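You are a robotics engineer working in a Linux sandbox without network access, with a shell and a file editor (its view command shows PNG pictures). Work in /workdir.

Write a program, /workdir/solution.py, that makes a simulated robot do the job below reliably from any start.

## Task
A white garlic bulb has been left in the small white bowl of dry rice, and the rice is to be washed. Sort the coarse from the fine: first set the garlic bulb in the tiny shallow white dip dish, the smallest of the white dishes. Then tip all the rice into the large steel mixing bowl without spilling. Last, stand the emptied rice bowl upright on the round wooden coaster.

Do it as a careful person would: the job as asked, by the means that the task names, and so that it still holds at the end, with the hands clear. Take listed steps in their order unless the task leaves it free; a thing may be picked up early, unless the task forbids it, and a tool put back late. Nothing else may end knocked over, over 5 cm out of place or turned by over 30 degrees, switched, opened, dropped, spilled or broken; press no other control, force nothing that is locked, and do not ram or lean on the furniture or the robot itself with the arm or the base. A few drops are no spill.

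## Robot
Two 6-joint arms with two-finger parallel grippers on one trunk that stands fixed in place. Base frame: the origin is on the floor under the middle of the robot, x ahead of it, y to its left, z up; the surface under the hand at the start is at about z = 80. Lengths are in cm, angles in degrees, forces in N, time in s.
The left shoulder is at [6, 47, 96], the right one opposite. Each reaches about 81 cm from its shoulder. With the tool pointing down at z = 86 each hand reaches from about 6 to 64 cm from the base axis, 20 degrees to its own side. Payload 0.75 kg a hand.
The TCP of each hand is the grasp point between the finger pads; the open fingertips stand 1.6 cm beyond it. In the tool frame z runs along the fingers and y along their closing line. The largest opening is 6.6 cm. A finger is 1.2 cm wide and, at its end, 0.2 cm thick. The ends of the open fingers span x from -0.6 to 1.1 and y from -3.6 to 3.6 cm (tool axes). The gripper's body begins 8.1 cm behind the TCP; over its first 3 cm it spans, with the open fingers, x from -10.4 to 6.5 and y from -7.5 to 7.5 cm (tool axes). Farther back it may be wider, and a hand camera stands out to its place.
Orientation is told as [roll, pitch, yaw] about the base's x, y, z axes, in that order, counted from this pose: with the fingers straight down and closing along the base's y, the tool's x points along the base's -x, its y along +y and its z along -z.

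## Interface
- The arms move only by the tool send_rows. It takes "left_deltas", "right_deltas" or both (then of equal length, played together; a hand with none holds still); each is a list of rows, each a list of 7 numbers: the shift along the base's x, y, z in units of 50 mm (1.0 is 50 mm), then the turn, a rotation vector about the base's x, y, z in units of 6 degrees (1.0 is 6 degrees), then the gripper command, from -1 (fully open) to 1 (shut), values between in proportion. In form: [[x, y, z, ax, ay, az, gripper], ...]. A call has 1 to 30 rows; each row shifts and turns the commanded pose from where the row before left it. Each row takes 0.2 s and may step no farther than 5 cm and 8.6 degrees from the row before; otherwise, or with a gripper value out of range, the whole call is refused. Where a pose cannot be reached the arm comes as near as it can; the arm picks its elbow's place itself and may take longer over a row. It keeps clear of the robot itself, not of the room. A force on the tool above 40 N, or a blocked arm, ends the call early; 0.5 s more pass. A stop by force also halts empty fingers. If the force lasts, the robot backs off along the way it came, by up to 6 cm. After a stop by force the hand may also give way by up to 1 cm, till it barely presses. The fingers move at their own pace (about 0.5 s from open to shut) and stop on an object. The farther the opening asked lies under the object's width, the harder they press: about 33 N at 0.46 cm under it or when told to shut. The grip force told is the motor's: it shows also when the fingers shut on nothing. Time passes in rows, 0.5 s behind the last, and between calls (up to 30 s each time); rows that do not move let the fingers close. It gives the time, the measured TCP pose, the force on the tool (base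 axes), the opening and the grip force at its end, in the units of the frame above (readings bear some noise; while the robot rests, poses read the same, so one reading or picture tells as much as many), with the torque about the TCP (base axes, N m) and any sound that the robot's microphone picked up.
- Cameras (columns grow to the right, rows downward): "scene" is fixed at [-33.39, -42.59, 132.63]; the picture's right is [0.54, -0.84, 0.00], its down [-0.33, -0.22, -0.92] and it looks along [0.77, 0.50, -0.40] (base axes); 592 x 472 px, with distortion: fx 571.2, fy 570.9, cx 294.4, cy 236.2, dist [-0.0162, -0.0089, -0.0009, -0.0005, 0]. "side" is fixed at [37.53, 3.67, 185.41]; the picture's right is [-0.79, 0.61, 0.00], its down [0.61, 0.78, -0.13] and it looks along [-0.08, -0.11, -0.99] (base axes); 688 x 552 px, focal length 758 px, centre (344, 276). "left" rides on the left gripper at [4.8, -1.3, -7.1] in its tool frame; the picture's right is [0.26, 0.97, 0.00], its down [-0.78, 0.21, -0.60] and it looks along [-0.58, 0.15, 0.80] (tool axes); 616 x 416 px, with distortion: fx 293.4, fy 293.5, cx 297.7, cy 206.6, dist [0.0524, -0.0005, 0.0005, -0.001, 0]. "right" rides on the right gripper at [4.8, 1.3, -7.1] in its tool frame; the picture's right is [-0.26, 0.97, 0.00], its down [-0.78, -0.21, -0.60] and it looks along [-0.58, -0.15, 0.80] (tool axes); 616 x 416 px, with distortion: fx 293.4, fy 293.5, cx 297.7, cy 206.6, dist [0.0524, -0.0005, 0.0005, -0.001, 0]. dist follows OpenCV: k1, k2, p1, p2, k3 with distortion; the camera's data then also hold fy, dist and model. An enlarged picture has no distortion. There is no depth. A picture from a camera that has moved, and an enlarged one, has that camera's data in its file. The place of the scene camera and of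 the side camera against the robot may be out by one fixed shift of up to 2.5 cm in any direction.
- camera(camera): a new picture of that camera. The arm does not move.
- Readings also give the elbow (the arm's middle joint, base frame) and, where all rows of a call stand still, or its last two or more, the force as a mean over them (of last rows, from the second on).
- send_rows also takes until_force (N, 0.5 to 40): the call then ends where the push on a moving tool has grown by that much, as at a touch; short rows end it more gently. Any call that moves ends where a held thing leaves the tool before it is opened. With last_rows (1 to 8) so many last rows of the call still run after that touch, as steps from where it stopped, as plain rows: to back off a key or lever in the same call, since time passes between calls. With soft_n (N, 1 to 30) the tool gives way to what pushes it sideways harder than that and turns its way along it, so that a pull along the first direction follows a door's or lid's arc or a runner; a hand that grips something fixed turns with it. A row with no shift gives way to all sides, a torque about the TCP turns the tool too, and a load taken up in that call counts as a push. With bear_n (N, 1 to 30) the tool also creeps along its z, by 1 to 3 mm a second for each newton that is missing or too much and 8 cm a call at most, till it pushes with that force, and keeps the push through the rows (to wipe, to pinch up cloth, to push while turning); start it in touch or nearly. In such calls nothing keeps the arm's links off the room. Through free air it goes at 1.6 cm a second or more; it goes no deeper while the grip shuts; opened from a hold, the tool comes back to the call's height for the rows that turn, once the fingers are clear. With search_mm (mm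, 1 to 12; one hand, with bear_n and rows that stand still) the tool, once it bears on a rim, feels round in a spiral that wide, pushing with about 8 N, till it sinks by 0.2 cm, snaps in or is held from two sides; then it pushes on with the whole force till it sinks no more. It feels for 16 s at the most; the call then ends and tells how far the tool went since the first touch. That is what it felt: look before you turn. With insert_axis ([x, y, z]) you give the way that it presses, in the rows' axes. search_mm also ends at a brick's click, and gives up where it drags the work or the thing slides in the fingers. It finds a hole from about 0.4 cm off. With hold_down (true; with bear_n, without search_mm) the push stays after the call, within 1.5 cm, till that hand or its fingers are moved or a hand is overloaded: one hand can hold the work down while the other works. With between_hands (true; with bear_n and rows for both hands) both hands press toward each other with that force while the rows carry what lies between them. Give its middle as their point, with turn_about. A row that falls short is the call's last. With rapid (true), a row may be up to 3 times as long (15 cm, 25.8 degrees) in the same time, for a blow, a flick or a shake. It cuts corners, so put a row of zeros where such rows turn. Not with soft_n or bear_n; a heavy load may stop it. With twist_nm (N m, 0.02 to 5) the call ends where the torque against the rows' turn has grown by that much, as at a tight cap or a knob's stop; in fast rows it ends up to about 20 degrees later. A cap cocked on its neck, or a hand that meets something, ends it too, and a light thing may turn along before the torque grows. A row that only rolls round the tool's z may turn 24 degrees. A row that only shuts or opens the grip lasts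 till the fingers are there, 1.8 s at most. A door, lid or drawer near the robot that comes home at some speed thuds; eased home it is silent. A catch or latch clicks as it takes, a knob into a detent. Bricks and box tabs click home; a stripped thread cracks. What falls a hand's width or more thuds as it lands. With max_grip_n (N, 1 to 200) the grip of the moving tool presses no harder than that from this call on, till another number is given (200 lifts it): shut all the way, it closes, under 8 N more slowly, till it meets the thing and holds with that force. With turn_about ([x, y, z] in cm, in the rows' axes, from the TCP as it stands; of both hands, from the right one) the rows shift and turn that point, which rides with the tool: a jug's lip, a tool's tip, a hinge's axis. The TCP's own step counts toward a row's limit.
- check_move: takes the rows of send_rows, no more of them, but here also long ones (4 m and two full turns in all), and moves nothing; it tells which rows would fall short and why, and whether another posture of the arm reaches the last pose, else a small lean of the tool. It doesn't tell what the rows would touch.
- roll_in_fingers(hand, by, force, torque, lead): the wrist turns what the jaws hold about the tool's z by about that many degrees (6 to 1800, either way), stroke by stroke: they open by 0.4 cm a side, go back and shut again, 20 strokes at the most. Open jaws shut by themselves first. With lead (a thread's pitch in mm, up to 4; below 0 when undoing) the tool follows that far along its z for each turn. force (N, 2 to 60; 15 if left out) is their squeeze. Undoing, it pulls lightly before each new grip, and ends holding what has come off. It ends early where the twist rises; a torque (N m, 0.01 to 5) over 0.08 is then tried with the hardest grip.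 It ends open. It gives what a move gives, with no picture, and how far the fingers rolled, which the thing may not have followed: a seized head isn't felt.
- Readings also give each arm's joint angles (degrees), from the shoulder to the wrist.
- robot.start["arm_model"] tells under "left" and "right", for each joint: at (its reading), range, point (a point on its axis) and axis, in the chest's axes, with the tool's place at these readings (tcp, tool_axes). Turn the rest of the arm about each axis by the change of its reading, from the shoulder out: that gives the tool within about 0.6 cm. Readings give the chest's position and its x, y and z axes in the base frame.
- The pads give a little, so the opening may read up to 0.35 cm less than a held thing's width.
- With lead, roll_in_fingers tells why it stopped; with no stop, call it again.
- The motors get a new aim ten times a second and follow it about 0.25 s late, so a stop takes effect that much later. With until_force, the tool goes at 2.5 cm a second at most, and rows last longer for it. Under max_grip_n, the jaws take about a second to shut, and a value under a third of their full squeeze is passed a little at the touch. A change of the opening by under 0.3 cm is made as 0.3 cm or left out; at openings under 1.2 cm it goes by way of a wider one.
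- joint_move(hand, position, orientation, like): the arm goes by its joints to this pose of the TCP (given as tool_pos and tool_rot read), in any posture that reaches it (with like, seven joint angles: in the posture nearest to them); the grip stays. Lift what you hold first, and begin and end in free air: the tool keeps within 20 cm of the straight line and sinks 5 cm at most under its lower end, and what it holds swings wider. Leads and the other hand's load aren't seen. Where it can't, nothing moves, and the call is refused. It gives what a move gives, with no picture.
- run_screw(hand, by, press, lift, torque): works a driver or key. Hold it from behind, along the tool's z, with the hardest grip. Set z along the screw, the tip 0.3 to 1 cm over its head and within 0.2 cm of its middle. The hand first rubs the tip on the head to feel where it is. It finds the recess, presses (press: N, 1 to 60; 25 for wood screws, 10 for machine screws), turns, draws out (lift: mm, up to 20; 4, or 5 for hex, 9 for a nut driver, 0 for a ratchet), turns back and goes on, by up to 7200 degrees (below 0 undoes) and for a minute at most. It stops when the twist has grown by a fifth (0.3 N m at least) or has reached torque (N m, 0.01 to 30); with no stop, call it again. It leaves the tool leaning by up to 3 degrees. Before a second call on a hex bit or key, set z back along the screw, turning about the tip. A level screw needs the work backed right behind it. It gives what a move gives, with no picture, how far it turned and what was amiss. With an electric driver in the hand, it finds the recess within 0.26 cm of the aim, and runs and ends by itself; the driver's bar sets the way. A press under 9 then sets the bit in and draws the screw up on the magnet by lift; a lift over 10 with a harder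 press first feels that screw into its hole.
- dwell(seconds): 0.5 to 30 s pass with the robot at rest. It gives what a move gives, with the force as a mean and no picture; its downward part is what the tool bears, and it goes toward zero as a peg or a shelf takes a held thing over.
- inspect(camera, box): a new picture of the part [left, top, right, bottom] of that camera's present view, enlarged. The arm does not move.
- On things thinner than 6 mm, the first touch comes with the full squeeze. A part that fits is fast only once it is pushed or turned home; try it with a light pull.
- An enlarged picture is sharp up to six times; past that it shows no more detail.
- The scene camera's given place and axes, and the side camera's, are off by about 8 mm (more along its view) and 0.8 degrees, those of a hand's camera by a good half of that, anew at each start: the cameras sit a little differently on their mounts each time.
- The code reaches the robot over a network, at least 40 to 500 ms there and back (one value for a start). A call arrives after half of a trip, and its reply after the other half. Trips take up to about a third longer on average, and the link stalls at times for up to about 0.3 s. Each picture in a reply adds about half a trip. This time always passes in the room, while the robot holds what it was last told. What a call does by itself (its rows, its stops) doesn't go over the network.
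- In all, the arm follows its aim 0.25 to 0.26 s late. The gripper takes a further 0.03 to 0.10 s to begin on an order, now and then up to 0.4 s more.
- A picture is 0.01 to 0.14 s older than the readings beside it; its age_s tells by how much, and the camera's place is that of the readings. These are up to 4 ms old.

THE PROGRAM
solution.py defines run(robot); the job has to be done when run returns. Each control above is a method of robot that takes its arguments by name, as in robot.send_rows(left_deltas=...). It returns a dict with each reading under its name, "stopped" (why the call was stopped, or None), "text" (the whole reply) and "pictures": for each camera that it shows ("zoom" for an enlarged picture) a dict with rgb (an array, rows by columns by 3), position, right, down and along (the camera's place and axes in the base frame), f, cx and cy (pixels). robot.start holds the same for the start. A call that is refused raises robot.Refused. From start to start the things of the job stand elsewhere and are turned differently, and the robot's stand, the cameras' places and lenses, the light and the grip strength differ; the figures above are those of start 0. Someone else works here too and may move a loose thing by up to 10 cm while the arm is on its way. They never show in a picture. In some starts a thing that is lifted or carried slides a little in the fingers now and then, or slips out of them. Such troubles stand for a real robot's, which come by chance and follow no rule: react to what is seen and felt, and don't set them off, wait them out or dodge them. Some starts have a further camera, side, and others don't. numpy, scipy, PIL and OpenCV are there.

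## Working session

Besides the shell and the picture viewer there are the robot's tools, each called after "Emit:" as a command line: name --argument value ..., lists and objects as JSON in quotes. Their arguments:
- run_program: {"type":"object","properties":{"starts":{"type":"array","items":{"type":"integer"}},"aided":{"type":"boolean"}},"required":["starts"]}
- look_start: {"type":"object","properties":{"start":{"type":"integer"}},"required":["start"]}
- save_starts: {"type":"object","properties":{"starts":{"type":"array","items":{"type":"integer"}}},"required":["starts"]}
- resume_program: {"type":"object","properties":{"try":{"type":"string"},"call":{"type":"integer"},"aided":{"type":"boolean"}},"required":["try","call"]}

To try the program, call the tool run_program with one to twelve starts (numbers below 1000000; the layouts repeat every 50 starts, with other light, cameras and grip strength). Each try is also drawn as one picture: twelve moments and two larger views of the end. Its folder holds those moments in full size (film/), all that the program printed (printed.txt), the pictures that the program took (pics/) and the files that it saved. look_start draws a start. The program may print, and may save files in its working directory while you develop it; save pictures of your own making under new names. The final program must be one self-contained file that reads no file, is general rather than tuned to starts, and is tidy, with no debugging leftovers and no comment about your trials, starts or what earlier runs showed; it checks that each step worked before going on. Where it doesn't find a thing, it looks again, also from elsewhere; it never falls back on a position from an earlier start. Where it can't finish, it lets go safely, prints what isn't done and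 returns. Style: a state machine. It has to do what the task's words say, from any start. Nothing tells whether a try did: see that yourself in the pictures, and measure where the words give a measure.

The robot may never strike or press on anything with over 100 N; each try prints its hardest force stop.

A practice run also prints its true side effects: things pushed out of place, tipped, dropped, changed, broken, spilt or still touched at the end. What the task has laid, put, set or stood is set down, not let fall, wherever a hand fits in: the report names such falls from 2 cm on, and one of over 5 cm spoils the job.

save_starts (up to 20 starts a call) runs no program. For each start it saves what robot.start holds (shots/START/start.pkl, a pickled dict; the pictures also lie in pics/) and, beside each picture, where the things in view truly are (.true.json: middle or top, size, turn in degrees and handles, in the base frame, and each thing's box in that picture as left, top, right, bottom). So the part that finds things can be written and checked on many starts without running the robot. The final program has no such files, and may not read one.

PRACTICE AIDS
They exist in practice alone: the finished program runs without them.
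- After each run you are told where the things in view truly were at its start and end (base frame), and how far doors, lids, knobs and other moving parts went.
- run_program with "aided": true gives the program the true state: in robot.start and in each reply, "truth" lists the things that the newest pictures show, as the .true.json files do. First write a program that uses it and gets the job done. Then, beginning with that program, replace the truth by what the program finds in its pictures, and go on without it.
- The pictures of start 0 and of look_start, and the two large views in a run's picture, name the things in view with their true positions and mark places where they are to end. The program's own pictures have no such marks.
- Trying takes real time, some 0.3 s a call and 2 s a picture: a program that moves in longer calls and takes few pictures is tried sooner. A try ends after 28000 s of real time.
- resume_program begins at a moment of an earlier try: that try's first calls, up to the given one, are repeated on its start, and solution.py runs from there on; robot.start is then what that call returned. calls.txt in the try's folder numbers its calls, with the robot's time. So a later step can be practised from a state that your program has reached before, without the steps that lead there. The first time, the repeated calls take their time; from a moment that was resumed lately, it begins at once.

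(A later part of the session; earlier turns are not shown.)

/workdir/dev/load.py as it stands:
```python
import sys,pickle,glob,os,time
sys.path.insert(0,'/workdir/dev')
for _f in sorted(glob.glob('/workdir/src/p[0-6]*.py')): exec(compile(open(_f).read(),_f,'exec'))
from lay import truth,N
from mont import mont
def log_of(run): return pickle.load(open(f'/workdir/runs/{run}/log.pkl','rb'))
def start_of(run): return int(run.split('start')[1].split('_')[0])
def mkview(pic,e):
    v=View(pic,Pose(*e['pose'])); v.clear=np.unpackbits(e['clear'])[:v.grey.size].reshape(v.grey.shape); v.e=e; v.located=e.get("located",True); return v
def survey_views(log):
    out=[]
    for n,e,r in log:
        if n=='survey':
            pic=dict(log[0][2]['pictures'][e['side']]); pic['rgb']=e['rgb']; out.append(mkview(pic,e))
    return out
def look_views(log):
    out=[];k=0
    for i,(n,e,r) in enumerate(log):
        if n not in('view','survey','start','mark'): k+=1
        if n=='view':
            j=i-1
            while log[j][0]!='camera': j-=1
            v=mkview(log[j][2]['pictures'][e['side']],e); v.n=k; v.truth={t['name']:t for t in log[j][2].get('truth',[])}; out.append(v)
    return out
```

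```bash
cd /workdir && cat src/p6_job.py
```

```text
# ------------------------------------------------------------------ the job

class Job:
    """The state machine. Each state is a method that returns the next state, or None at the end."""

    MOST_VISITS = 6
    MOST_REGRIPS = 2
    RIM_OPENING = 3.2

    def __init__(self, robot):
        self.robot = robot
        self.counter = Counter()
        self.hands = [Hand(robot, side, self.counter) for side in ("right", "left")]
        self.hand = self.hands[0]
        self.views = []
        self.where = {}
        self.doubted = set()
        self.regrips = 0
        self.garlic_in_dish = self.bowl_empty = self.rice_in_steel = self.bowl_on_coaster = False

    def run(self):
        state, visits = self.survey, {}
        while state is not None:
            visits[state] = visits.get(state, 0) + 1
            try:
                if visits[state] > self.MOST_VISITS * (3 if state in (self.review, self.recover) else 1):
                    raise Hopeless(f"{state.__name__} keeps failing")
                state = state()
            except (Trouble, self.robot.Refused) as trouble:
                print(f"{state.__name__}: {trouble}")
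                state = self.recover
            except Hopeless as reason:
                print(f"Giving up: {reason}")
                self.let_go()
                state = None
        steps = {"set the garlic in the dip dish": self.garlic_in_dish,
                 "tip the rice into the steel bowl": self.bowl_empty and self.rice_in_steel,
                 "stand the rice bowl on the coaster": self.bowl_on_coaster}
        left = [step for step, done in steps.items() if not done]
        print("Not done: " + "; ".join(left) if left else "Done.")

    # ---- helpers

    @property
    def watcher(self):
        return self.hands[self.hand is self.hands[0]]

    def use(self, hand):
        """Work with this hand; the other one gets out of its way."""
        self.hand = hand
        self.watcher.park()
        return hand

    def nearest_hand(self, place):
        return min(self.hands, key=lambda hand: apart(hand.arm.shoulder, place) - 5 * (hand is self.hand))

    def known(self, *kinds):
        return {kind: self.where[kind] for kind in kinds if kind in self.where}

    def spot(self, kind, view):
        """Whether the view shows the thing near its last place; if so, its place is put right."""
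        grid = Grid.around(self.where[kind], 17 + kind.radius, 0.1 if kind is GARLIC else 0.2)
        foot = sight([view], kind, grid, self.known(STEEL) if kind is not STEEL else {}) if view.located else None
        if foot is not None:
            self.where[kind] = foot
            self.doubted.discard(kind)
        return foot is not None

    def find(self, kind):
        """Look for the thing with an empty hand, from several places if need be, until it is seen from above."""
        for _ in range(2):
            last = self.where[kind]
            hand = self.use(self.nearest_hand(last))
            hand.withdraw()
            for pose in views_from_above(hand, last + UP * kind.height * 0.8):
                hand.swing(pose)
                view = hand.look(remember=True)
                if self.spot(kind, view):
                    break
            else:
                raise Trouble(f"the {kind.name} is not to be seen")
            if apart(last, self.where[kind]) < 2.5:
                break
        return view

    def peek(self, kind, pose, things):
        """Look past the load for the thing that it is to be set on at this pose; False if the thing isn't seen."""
        hand = self.hand
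        view = hand.look()
        for height in (7, 15):
            hand.move(plan_peek(hand, view, kind, self.where[kind], pose.shifted(UP * height), things), pace=1.5)
            view = hand.look()
            self.check_load()
            if self.spot(kind, view):
                return True
        self.doubted.add(kind)
        return False

    def watch(self):
        """A view of the free hand's camera, less what the laden hand hides."""
        worker = self.hand
        return self.watcher.look(hidden=[worker.pose.carry(body) for body in (HAND_BODY, worker.load.body)])

    def watch_steel(self, path):
        """Find the steel bowl with the free hand's camera, from a place that is clear of the laden hand's path."""
        for pose in views_from_aside(self.watcher, self.where[STEEL], hull_points(self.hand, path)):
            self.watcher.swing(pose)
            if self.spot(STEEL, self.watch()):
                return True
        self.doubted.add(STEEL)
        return False

    def approach(self, kind, pose, height):
        """Come to just short of a pose for gripping; returns the pose as the thing's place there asks for it."""
        hand, last = self.hand, self.where[kind]
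        hand.swing(pose.backed(HOVER))
        hand.look()
        hand.move(pose.backed(pose.p[2] + height), pace=1.5)
        view = hand.look()
        if kind is GARLIC:
            foot = sight([view], kind, Grid.around(last, 5, 0.1), {})
        else:
            foot = fit_outline(view, kind, last)
        if foot is None or apart(foot, last) > 1.2:
            raise Trouble(f"the {kind.name} is not where it was")
        self.where[kind] = foot
        pose = pose.shifted(foot - last)
        hand.move(pose.backed(pose.p[2] + 2), pace=0.7)
        return pose

    def pinch_garlic(self, pose):
        self.hand.move(pose, pace=0.4)
        self.hand.set_opening(0.0, force=15)
        self.hand.load = Load(GARLIC, Pose(-PAD, np.eye(3)), pose, TOP + 11)
        self.check_load()

    def check_load(self):
        if not self.hand.holds():
            raise Trouble(f"the {self.hand.load.kind.name} is not in the hand")

    def release(self, opening):
        hand = self.hand
        hand.load = None
        hand.set_opening(opening)
        hand.withdraw()
        hand.set_opening(FULL_OPENING)

    def let_go(self):
        """Put back whatever is held, and take both hands away."""
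        for step in (self.watcher.park, self.put_back, self.hand.park):
            try:
                step()
            except (Trouble, self.robot.Refused) as trouble:
                print(f"let_go: {trouble}")

    # ---- states

    def survey(self):
        """Measure the cameras' mounts, map the counter and find the things on it."""
        groups, last_views = [], []
        for hand in self.hands:
            self.use(hand)
            pictures = [self.robot.start["pictures"][hand.side]]
            for x, y, z in ((29, 33, 112), (34, 21, 107), (29, 9, 109)):
                hand.move(Pose(np.array([x, y * hand.sign, z], float), TOOL_DOWN))
                pictures.append(hand.picture())
            hand.mount = measure_mount([hand.view_of(p)[0] for p in pictures], hand.told_mount) or hand.told_mount
            views, readings = zip(*map(hand.view_of, pictures))
            groups.append(views)
            last_views.append((views[-1], readings[-1]))
        self.counter.build(groups)
        for hand, last in zip(self.hands, last_views):
            hand.adopt(*last)
        self.views = [view for group in groups for view in group]
        return self.search

    def search(self):
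        """Find the four round things in the survey's pictures, taking more of them for as long as one is missing."""
        grid = Grid((12, -55), (72, 55), 0.2)
        further = [(hand, np.array([x, y * hand.sign, z], float)) for hand in self.hands
                   for x, y, z in ((40, 30, 106), (40, 10, 104), (22, 14, 116), (24, 48, 114))]
        while True:
            for kind in (STEEL, COASTER, BOWL, DISH):
                if kind not in self.where:
                    foot = sight(self.views, kind, grid, self.known(STEEL, BOWL))
                    if foot is not None:
                        self.where[kind] = foot
            missing = [kind.name for kind in (STEEL, COASTER, BOWL, DISH) if kind not in self.where]
            if not missing:
                self.where[GARLIC] = self.where[BOWL]
                self.use(self.hands[0])
                return self.review
            if not further:
                raise Hopeless("not found: " + ", ".join(missing))
            hand, place = further.pop(0)
            self.use(hand).swing(Pose(place, leaning(-20.0 * hand.sign, 10.0)))
            view = hand.look(remember=True)
            self.views += [view] * view.located

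    def review(self):
        """See how far the job has got, and choose the next step."""
        for kind in list(self.doubted):
            self.find(kind)
        self.garlic_in_dish = garlic_in(self.find(DISH), DISH, self.where[DISH]) is not None
        if not self.garlic_in_dish:
            return self.seek_garlic
        self.where[GARLIC] = self.where[DISH]
        area = rice_area(self.find(BOWL), BOWL, self.where[BOWL])
        if area is None:
            raise Trouble("the inside of the rice bowl is not to be seen")
        foot, self.bowl_empty = self.where[BOWL], area < FEW_GRAINS
        self.bowl_on_coaster = self.bowl_empty and foot[2] > TOP and apart(foot, self.where[COASTER]) < 1.5
        return self.finish if self.bowl_on_coaster else self.take_bowl

    def seek_garlic(self):
        """Find the garlic: in the rice bowl or, if it has slipped, on the counter."""
        place = garlic_in(self.find(BOWL), BOWL, self.where[BOWL])
        if place is None:
            self.find(GARLIC)
        else:
            self.where[GARLIC] = place
        return self.take_garlic if apart(self.where[GARLIC], self.where[DISH]) > DISH.radius - 1.5 else self.review

    def take_garlic(self):
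        garlic, bowl = self.where[GARLIC], self.where[BOWL]
        in_bowl, off = apart(garlic, bowl) < BOWL.radius, apart(garlic, bowl)
        things, yaw_wish = self.known(STEEL, BOWL, DISH), None
        point = at_height(garlic, TOP + 1.9)
        if in_bowl:
            del things[BOWL]
            share = 0.0 if off < 0.5 else min(1.0, 1.5 / off)
            point = at_height(bowl + share * (garlic - bowl), TOP + 3.05)
            yaw_wish = bearing(garlic - bowl) if off > 0.8 else None
        plans = []
        for hand in self.hands:
            cost, pose = plan_pinch(hand, point, things, yaw_wish)
            plans.append((cost + plan_pinch(hand, self.where[DISH] + UP * 2.6, self.known(STEEL, BOWL))[0], hand, pose))
        cost, hand, pose = min(plans, key=lambda plan: plan[0])
        if cost >= IMPOSSIBLE:
            raise Hopeless("no hand reaches both the garlic and the dip dish")
        self.use(hand)
        pose = self.approach(BOWL if in_bowl else GARLIC, pose, 5)
        self.pinch_garlic(pose)
        if in_bowl:
            # A first grip also pinches grains. Lift, lay the bulb on top of the rice, and take it clean.
            hand.move(pose.shifted(UP * 3.2), pace=0.7)
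            self.check_load()
            hand.lower(pose.shifted(UP * 1.15))
            hand.load = None
            hand.set_opening(hand.opening + 0.8)
            self.pinch_garlic(pose.shifted(UP * 0.5))
        hand.rise()
        self.check_load()
        return self.put_garlic

    def put_garlic(self):
        hand, dish, things = self.hand, self.where[DISH], self.known(STEEL, BOWL)
        cost, pose = plan_pinch(hand, at_height(dish, TOP + 3.05), things)
        if cost >= IMPOSSIBLE or not self.peek(DISH, pose, things):
            return self.put_back
        if apart(dish, self.where[DISH]) > 1.5:
            return self.put_garlic
        pose = pose.shifted(self.where[DISH] - dish)
        hand.move(pose.shifted(UP * 4), pace=1.0)
        hand.look()
        hand.lower(pose)
        self.check_load()
        self.release(hand.opening + 0.6)
        return self.review

    def take_bowl(self):
        bowl, things = self.where[BOWL], self.known(STEEL, DISH, GARLIC)
        cost, hand, grip, pose = plan_grip(self.hands, bowl, self.where[STEEL],
                                           self.where[COASTER] + UP * COASTER.height, things)
        if cost >= IMPOSSIBLE:
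            raise Hopeless("no hand reaches both the rice bowl and the steel bowl")
        self.use(hand).set_opening(self.RIM_OPENING)
        pose = self.approach(BOWL, pose, 6)
        hand.move(pose, pace=0.6)
        hand.set_opening(1.3)
        hand.set_opening(0.0)
        lifted = raised(hand, pose, bowl)
        hand.load = Load(BOWL, grip, pose, lifted.p[2])
        self.check_load()
        for goal, pace in ((pose.shifted(UP * 3), 0.5), (lifted, 1.2)):
            hand.move(goal, pace=pace)
            self.check_load()
            hand.look()
            if hand.load.slide > 0.6 and not self.bowl_empty and self.regrips < self.MOST_REGRIPS:
                print("The rice bowl has slid in the fingers; taking it anew.")
                self.regrips += 1
                return self.put_back
        return self.stand_bowl if self.bowl_empty else self.pour

    def pour(self):
        hand, steel = self.hand, self.where[STEEL]
        pours = [(cost + strain(hand, path_through(hand.pose, pour.pick(0)), None, {}), pour)
                 for cost, pour in plan_pours(hand, hand.load.grip, steel)]
        cost, pour = min(pours, key=lambda plan: plan[0])
        if cost >= IMPOSSIBLE:
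            return self.put_back
        poses = [pour.pick(i) for i in range(len(TILTS))]
        hand.move(poses[0].shifted(UP * 1.0), pace=1.5, spin=4.0)
        hand.move(poses[0])
        self.check_load()
        following = self.put_back
        if self.watch_steel(poses):
            following = self.pour if apart(steel, self.where[STEEL]) > 2.0 else self.tip(poses)
        self.watcher.park()
        return following

    def tip(self, poses):
        """Tip the bowl through the poses and back; returns the next state by what then shows in the steel bowl."""
        for part in (poses[1:5], poses[5:]):
            self.hand.move(*part, pace=0.8, spin=2.0)
            self.check_load()
        self.robot.dwell(seconds=1.5)
        self.hand.move(*poses[-2::-1], pace=2.0, spin=5.0)
        self.check_load()
        area = rice_area(self.watch(), STEEL, self.where[STEEL])
        self.rice_in_steel = area is not None and area > HEAP
        self.bowl_empty = self.rice_in_steel or area is None
        return self.stand_bowl if self.bowl_empty else self.put_back

    def stand_bowl(self):
        hand, coaster, things = self.hand, self.where[COASTER], self.known(STEEL, DISH, GARLIC)
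        foot, grip = coaster + UP * COASTER.height, hand.load.grip
        cost, pose = plan_stand(hand, grip, foot, hand.pose, things)
        if cost >= IMPOSSIBLE:
            return self.put_back
        hand.move(raised(hand, pose, foot), pace=2.0, spin=5.0)
        if not self.peek(COASTER, pose, things):
            return self.put_back
        if apart(coaster, self.where[COASTER]) > 1.5:
            return self.stand_bowl
        stand = (pose @ grip.inverse()).shifted(self.where[COASTER] - coaster)
        hand.set_down(stand)
        self.check_load()
        self.where[BOWL] = stand.p
        self.release(self.RIM_OPENING)
        return self.review

    def put_back(self):
        """Return the load to where it was taken, so that a free hand can look round and take it anew."""
        hand, load = self.hand, self.hand.load
        if hand.holds():
            pose = load.origin @ load.grip
            if apart(hand.pose.p, pose.p) > 2.5:
                hand.rise()
                hand.move(Pose(at_height(pose.p, load.height), pose.R), pace=1.5, spin=4.0)
            if load.kind is GARLIC:
                hand.lower(pose.shifted(UP * 0.5))
            else:
                hand.set_down(load.origin)
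            self.release(hand.opening + 0.8 if load.kind is GARLIC else self.RIM_OPENING)
        return self.review if hand.load is None else self.recover

    def recover(self):
        """After a mishap: go on with what is still held, or free the hand and look at how things stand."""
        hand = self.hand
        self.watcher.park()
        if hand.holds():
            hand.rise()
            if hand.load.kind is GARLIC:
                return self.put_garlic
            return self.stand_bowl if self.bowl_empty else self.pour
        if hand.load is not None:
            self.where[hand.load.kind] = at_height(hand.pose.p, TOP)
        self.release(max(hand.opening, self.RIM_OPENING))
        return self.review if GARLIC in self.where else self.survey

    def finish(self):
        if not self.rice_in_steel:
            self.rice_in_steel = (rice_area(self.find(STEEL), STEEL, self.where[STEEL]) or 0.0) > HEAP
        self.hand.park()
        self.watcher.park()


def run(robot):
    Job(robot).run()
```

```bash
cd /workdir && cat dev/logwrap.py dev/n.sh && cd dev && cat t_plan.py && time python3 t_plan.py $(seq 0 49) 2>&1 | tail -60
```

```text
# ---- development logging
import pickle as _pk, traceback as _tb, time as _tm
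_GRIP=[]; _LOG=[]; _TXT=[]
def note(*a):
    _TXT.append(' '.join(np.array2string(x,precision=2,suppress_small=True) if isinstance(x,np.ndarray) else (f'{x:.2f}' if isinstance(x,float) else str(x)) for x in a))
_SHORT={'garlic bulb':'g','small rice bowl':'b','dip dish':'d','steel mixing bowl':'s','round wooden coaster':'c'}
class _Proxy:
    def __init__(s,r): s._r=r; s.start=r.start; s.Refused=r.Refused; s.n=0; s.last={}; _LOG.append(('start',{},dict(r.start))); s.truth(r.start)
    def truth(s,r):
        out=[]
        for t in r.get('truth',[]):
            k=_SHORT.get(t['name']); c=np.array(t['centre'])
            if k and (k not in s.last or np.abs(c-s.last[k]).max()>.25): s.last[k]=c; out.append(f"{k}{t['centre']} t{t.get('tilt')} f{t['foot_top_z'][0]}")
        if out: note('       truth',*out)
    def __getattr__(s,name):
        def call(**kw):
            r=getattr(s._r,name)(**kw); s.n+=1; _LOG.append((name,kw,dict(r)))
            side='left' if 'left_deltas' in kw else 'right'
            if name=='send_rows':
                note(f'  #{s.n}',r['time_s'],side[0],len(kw[side+'_deltas']),r[side+'_tool_pos'],r[side+'_tool_rot'],'F',r[side+'_ft_force'],'w',r[side+'_width'],r[side+'_finger_force'],r['stopped'] or '',*[f'{k}={v}' for k,v in r.items() if k not in _LOG[0][2] and 'mean force' not in k and 'allow a turn' not in k and k!='truth'])
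            s.truth(r)
            return r
        return call
def _logview(tag,v,hand,**k): _LOG.append((tag,dict(side=hand.side,pose=tuple(v.pose),clear=np.packbits(v.clear),tool=tuple(hand.pose),mount=tuple(hand.mount),**k),None))
_look=Hand.look
def _look2(self,*a,**k):
    v=_look(self,*a,**k); _logview('view',v,self,located=v.located)
    note(f'  #{self.robot.n} look',self.side[0],v.located,'tool',self.pose.p,'shift',self.shift,'tilt',rotvec_of(self.tilt)); return v
Hand.look=_look2
def _wrap_state(name):
    f=getattr(Job,name)
    def g(self):
        note('STATE',name); _LOG.append(('mark',dict(state=name,where={k.name:v for k,v in self.where.items()},grip=tuple(_GRIP[-1]) if _GRIP else ()),None))
        try: r=f(self)
        except Exception as e: note('EXC',repr(e)); raise
        if name=='survey':
            for i,v in enumerate(self.views): _logview('survey',v,self.hands[i//4],rgb=v.rgb.astype(np.uint8))
            for h in self.hands: note('mount',h.side,h.mount.p-h.told_mount.p)
        return r
    g.__name__=name; setattr(Job,name,g)
for _n in ('survey','search','review','seek_garlic','take_garlic','put_garlic','take_bowl','pour','stand_bowl','recover','finish','let_go','put_back'): _wrap_state(_n)
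def _wrap_fn(name,show):
    f=globals()[name]
    def g(*a,**k):
        r=f(*a,**k); t=show(a,r)
        if t: note('    ',name,*t)
        return r
    globals()[name]=g
_wrap_fn('sight',lambda a,r:(a[1].name,r))
_wrap_fn('rice_area',lambda a,r:(a[1].name,r))
_wrap_fn('garlic_in',lambda a,r:(a[1].name,r))
_wrap_fn('plan_grip',lambda a,r:(float(r[0]),r[1].side,'lean',float(np.degrees(np.arcsin(r[2].R[1,2]))),r[3].p))
_sd=Hand.set_down
def _sd2(self,stand):
    _sd(self,stand); note('     set_down',self.pose.p-(stand@self.load.grip).p)
Hand.set_down=_sd2
_wrap_fn('measure_grip',lambda a,r:(_GRIP.append(a[2]),r and float(r[1]))[1:])
_run=run
def run(robot):
    t=_tm.process_time()
    try: _run(_Proxy(robot))
    except Exception: note(_tb.format_exc()); print(_tb.format_exc()[-600:])
    note('cpu',_tm.process_time()-t)
    _pk.dump(_LOG,open('log.pkl','wb')); open('notes.txt','w').write('\n'.join(_TXT)+'\n')
#!/bin/bash
grep -v "^  #[0-9]* [0-9]" /workdir/runs/$1/notes.txt | sed 's/ shift.*//' | grep -v "57.7, 65\|62.7, 7"
from load import *
class Rb: pass
def hands_of(s):
    r=Rb(); r.start=pickle.load(open(f'/workdir/shots/{s}/start.pkl','rb')); return [Hand(r,side,None) for side in('right','left')]
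def places(s):
    T=truth(s); return {k:at_height(T[n]['centre'],80) for k,n in N.items()}
if __name__=='__main__':
  for s in map(int,sys.argv[1:]):
    H=hands_of(s); P=places(s); t=time.time()
    things={STEEL:P['steel'],DISH:P['dish'],GARLIC:P['dish']}
    c,h,G,pose=plan_grip(H,P['bowl'],P['steel'],P['coaster']+UP*1.4,things)
    pc,pour=plan_pours(h,G,P['steel'])[0]
    bowls=pour@G.inverse(); up=bowls.R[5][:,2]; lam=bearing(-bowls.R[5].T@UP); lip=bowls.carry([5.8*heading(lam)+5.7*UP])[:,0]
    lean=np.degrees(np.arcsin(G.R[1,2]))
    c1,_=plan_stand(h,G,P['bowl'],pour.pick(0),things); c2,p2=plan_stand(h,G,P['coaster']+UP*1.4,pour.pick(0),things)
    g=[]
    for hh in H[:1]:
        a,pa=plan_pinch(hh,P['bowl']+UP*3.1,{STEEL:P['steel']}); b,pb=plan_pinch(hh,P['dish']+UP*2.65,{STEEL:P['steel'],BOWL:P['bowl']})
        g.append(f"garlic {a:.1f} l{np.degrees(np.arccos(-pa.R[2,2])):.0f} {b:.1f} l{np.degrees(np.arccos(-pb.R[2,2])):.0f} y{bearing(-pb.R[:,0]):.0f}")
    print(s,h.side[0],f"c{c:.1f} lean{lean:.0f} pour{pc:.1f} way{bearing(up):.0f} lam{lam%360:.0f} off{apart(lip[5],P['steel']):.1f} z{lip[-3][2]:.0f},{lip[-1][2]:.0f} sl{h.slack(pour).min():.1f} take{c1:.1f} az{bearing(pose.p-P['bowl']):.0f} leave{c2:.1f} az{bearing(p2.p-P['coaster']):.0f}",*g,f'{time.time()-t:.1f}s')
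0 r c1.9 lean-25 pour0.6 way-60 lam150 off1.8 z96,102 sl2.5 take0.1 az179 leave0.1 az159 garlic 0.0 l0 0.4 l0 y30 0.5s
1 r c2.5 lean-45 pour0.4 way-40 lam160 off2.2 z96,100 sl2.3 take0.1 az170 leave0.2 az170 garlic 0.0 l0 0.3 l0 y30 0.5s
2 r c2.4 lean-45 pour0.4 way-40 lam160 off2.1 z96,100 sl2.6 take0.1 az170 leave0.1 az170 garlic 0.0 l0 0.1 l0 y50 0.5s
3 r c1.3 lean-25 pour0.0 way-70 lam180 off1.5 z96,97 sl2.6 take0.1 az119 leave0.2 az159 garlic 0.0 l0 1.7 l20 y60 0.5s
4 r c3.3 lean-45 pour1.2 way-40 lam160 off2.2 z96,100 sl1.6 take1.0 az160 leave1.0 az170 garlic 0.0 l0 0.1 l0 y40 0.5s
5 r c2.8 lean-45 pour0.4 way-40 lam160 off2.1 z96,100 sl2.2 take0.2 az170 leave0.3 az-170 garlic 0.0 l0 1.0 l10 y40 0.5s
6 l c12.0 lean-45 pour0.0 way-90 lam180 off1.5 z96,97 sl3.1 take9.0 az60 leave1.3 az120 garlic 0.0 l0 0.1 l0 y60 0.5s
7 r c3.5 lean-45 pour1.2 way-50 lam160 off3.8 z96,100 sl2.1 take0.2 az160 leave0.2 az170 garlic 0.0 l0 0.8 l5 y20 0.6s
8 r c2.5 lean-45 pour0.4 way-40 lam160 off2.2 z96,100 sl2.3 take0.1 az170 leave0.2 az170 garlic 0.0 l0 0.7 l0 y-10 0.6s
9 r c6.9 lean-45 pour4.0 way-50 lam150 off5.6 z97,102 sl1.8 take0.6 az170 leave0.6 az170 garlic 0.0 l0 0.9 l5 y40 0.6s
10 r c1.9 lean-25 pour0.6 way-60 lam150 off1.8 z96,102 sl2.5 take0.1 az179 leave0.1 az179 garlic 0.0 l0 1.6 l0 y-80 0.6s
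11 r c3.2 lean-45 pour1.0 way-40 lam160 off2.1 z96,100 sl1.7 take0.7 az170 leave0.7 az-180 garlic 0.0 l0 1.6 l20 y60 0.6s
12 r c3.5 lean-45 pour1.2 way-40 lam160 off3.9 z96,100 sl2.2 take0.2 az170 leave0.2 az170 garlic 0.0 l0 0.0 l0 y60 0.6s
13 r c2.4 lean-45 pour0.4 way-40 lam160 off2.1 z96,100 sl2.6 take0.1 az170 leave0.1 az170 garlic 0.0 l0 0.1 l0 y50 0.6s
14 r c4.2 lean-45 pour1.9 way-40 lam160 off3.9 z96,100 sl1.7 take0.8 az170 leave0.8 az170 garlic 0.0 l0 0.1 l0 y60 0.6s
15 r c2.0 lean-35 pour0.3 way-50 lam160 off1.9 z96,100 sl2.5 take0.1 az-180 leave0.1 az-180 garlic 0.0 l0 1.6 l20 y60 0.6s
16 r c1.5 lean-25 pour0.3 way-60 lam160 off1.7 z96,100 sl2.5 take0.1 az129 leave0.1 az149 garlic 0.0 l0 1.3 l0 y-70 0.6s
17 r c4.1 lean-45 pour1.4 way-40 lam160 off3.8 z96,100 sl1.9 take0.4 az170 leave0.5 az-180 garlic 0.0 l0 1.6 l20 y60 0.6s
18 r c2.5 lean-45 pour0.4 way-40 lam160 off2.2 z96,100 sl2.3 take0.1 az170 leave0.1 az170 garlic 0.0 l0 0.9 l0 y-10 0.6s
19 r c5.0 lean-45 pour2.2 way-40 lam150 off3.9 z97,102 sl1.9 take0.5 az170 leave0.5 az-180 garlic 0.0 l0 1.2 l10 y20 0.6s
20 r c2.3 lean-35 pour0.3 way-50 lam160 off2.0 z96,100 sl2.4 take0.1 az170 leave0.4 az-180 garlic 0.0 l0 2.0 l20 y80 0.6s
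21 r c3.4 lean-45 pour1.3 way-40 lam160 off4.0 z96,100 sl2.3 take0.2 az160 leave0.2 az170 garlic 0.0 l0 0.0 l0 y50 0.6s
22 r c2.5 lean-45 pour0.4 way-40 lam160 off2.2 z96,100 sl2.3 take0.1 az170 leave0.2 az170 garlic 0.0 l0 0.8 l0 y-20 0.6s
23 r c5.7 lean-45 pour2.5 way-40 lam150 off3.9 z97,102 sl1.7 take0.7 az170 leave0.7 az-180 garlic 0.0 l0 0.0 l0 y60 0.6s
24 r c2.5 lean-45 pour0.4 way-40 lam160 off2.2 z96,100 sl2.3 take0.1 az170 leave0.2 az170 garlic 0.0 l0 0.8 l0 y-10 0.6s
25 r c2.0 lean-35 pour0.3 way-50 lam160 off2.0 z96,100 sl2.5 take0.1 az170 leave0.1 az170 garlic 0.0 l0 1.6 l20 y50 0.6s
26 r c11.3 lean45 pour6.1 way170 lam210 off5.8 z97,102 sl0.9 take2.6 az-90 leave2.6 az-90 garlic 0.0 l0 0.6 l5 y50 0.6s
27 r c3.5 lean-45 pour1.2 way-50 lam160 off3.8 z96,100 sl2.1 take0.2 az160 leave0.2 az170 garlic 0.0 l0 0.4 l0 y30 0.6s
28 r c1.4 lean-25 pour0.1 way-60 lam170 off1.7 z96,98 sl2.7 take0.1 az129 leave0.1 az159 garlic 0.0 l0 1.6 l20 y50 0.6s
29 r c3.9 lean-45 pour1.4 way-40 lam160 off3.8 z96,100 sl2.0 take0.4 az170 leave0.4 az170 garlic 0.0 l0 1.7 l20 y60 0.6s
30 r c1.9 lean-25 pour0.6 way-60 lam150 off1.8 z96,102 sl2.5 take0.1 az179 leave0.1 az169 garlic 0.0 l0 1.2 l0 y-10 0.6s
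31 r c1.9 lean-35 pour0.3 way-50 lam160 off1.9 z96,100 sl2.6 take0.1 az170 leave0.1 az-180 garlic 0.0 l0 0.0 l0 y50 0.6s
32 r c3.6 lean-45 pour1.3 way-40 lam160 off3.9 z96,100 sl2.1 take0.2 az170 leave0.4 az140 garlic 0.0 l0 0.0 l0 y60 0.6s
33 r c1.9 lean-25 pour0.6 way-60 lam150 off1.8 z96,102 sl2.5 take0.1 az179 leave0.1 az159 garlic 0.0 l0 0.7 l0 y-10 0.6s
34 r c2.4 lean-45 pour0.2 way-40 lam170 off2.1 z96,98 sl2.2 take0.2 az170 leave0.2 az-180 garlic 0.0 l0 1.6 l20 y60 0.6s
35 r c3.7 lean-45 pour1.3 way-40 lam160 off3.8 z96,100 sl2.1 take0.3 az170 leave0.3 az170 garlic 0.0 l0 0.0 l0 y60 0.6s
36 r c1.5 lean-25 pour0.2 way-60 lam170 off1.7 z96,98 sl2.3 take0.2 az129 leave0.2 az149 garlic 0.0 l0 1.4 l0 y-70 0.6s
37 r c3.5 lean-45 pour1.2 way-50 lam160 off3.8 z96,100 sl2.2 take0.2 az160 leave0.2 az170 garlic 0.0 l0 0.2 l0 y30 0.6s
38 r c2.0 lean-35 pour0.3 way-50 lam160 off2.0 z96,100 sl2.5 take0.1 az170 leave0.1 az160 garlic 0.0 l0 0.0 l0 y50 0.6s
39 r c5.0 lean-45 pour2.2 way-40 lam150 off3.9 z97,102 sl1.9 take0.5 az170 leave0.5 az-180 garlic 0.0 l0 0.0 l0 y60 0.6s
40 r c2.5 lean-45 pour0.4 way-40 lam160 off2.2 z96,100 sl2.3 take0.1 az170 leave0.1 az170 garlic 0.0 l0 0.6 l0 y20 0.6s
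41 r c3.1 lean-45 pour0.7 way-40 lam160 off2.1 z96,100 sl1.9 take0.5 az170 leave0.5 az170 garlic 0.0 l0 0.1 l0 y50 0.6s
42 r c2.4 lean-45 pour0.4 way-40 lam160 off2.2 z96,100 sl2.7 take0.1 az170 leave0.1 az170 garlic 0.0 l0 1.7 l20 y60 0.6s
43 r c2.2 lean-35 pour0.4 way-50 lam160 off2.0 z96,100 sl2.2 take0.2 az170 leave0.2 az170 garlic 0.0 l0 0.4 l0 y20 0.6s
44 l c3.8 lean45 pour0.0 way20 lam180 off1.5 z96,97 sl3.1 take1.9 az170 leave0.1 az-140 garlic 0.0 l0 1.0 l5 y10 0.6s
45 l c1.6 lean-25 pour0.0 way-130 lam180 off1.5 z96,97 sl4.4 take0.4 az79 leave0.2 az129 garlic 0.9 l10 2.8 l30 y60 0.6s
46 l c2.3 lean45 pour0.0 way30 lam180 off1.5 z96,97 sl3.2 take0.4 az-150 leave0.2 az-120 garlic 0.0 l0 1.6 l15 y30 0.6s
47 r c1.6 lean-25 pour0.3 way-60 lam160 off1.7 z96,100 sl2.3 take0.2 az179 leave0.2 az149 garlic 0.0 l0 1.6 l20 y60 0.6s
48 r c1.8 lean-25 pour0.3 way-60 lam160 off1.7 z96,100 sl2.2 take0.2 az139 leave0.2 az169 garlic 0.0 l0 0.3 l0 y30 0.6s
49 r c2.4 lean-45 pour0.4 way-40 lam160 off2.2 z96,100 sl2.4 take0.1 az160 leave0.1 az170 garlic 0.0 l0 0.0 l0 y50 0.6s
real	0m29.715s
user	0m29.855s
sys	0m0.056s
```

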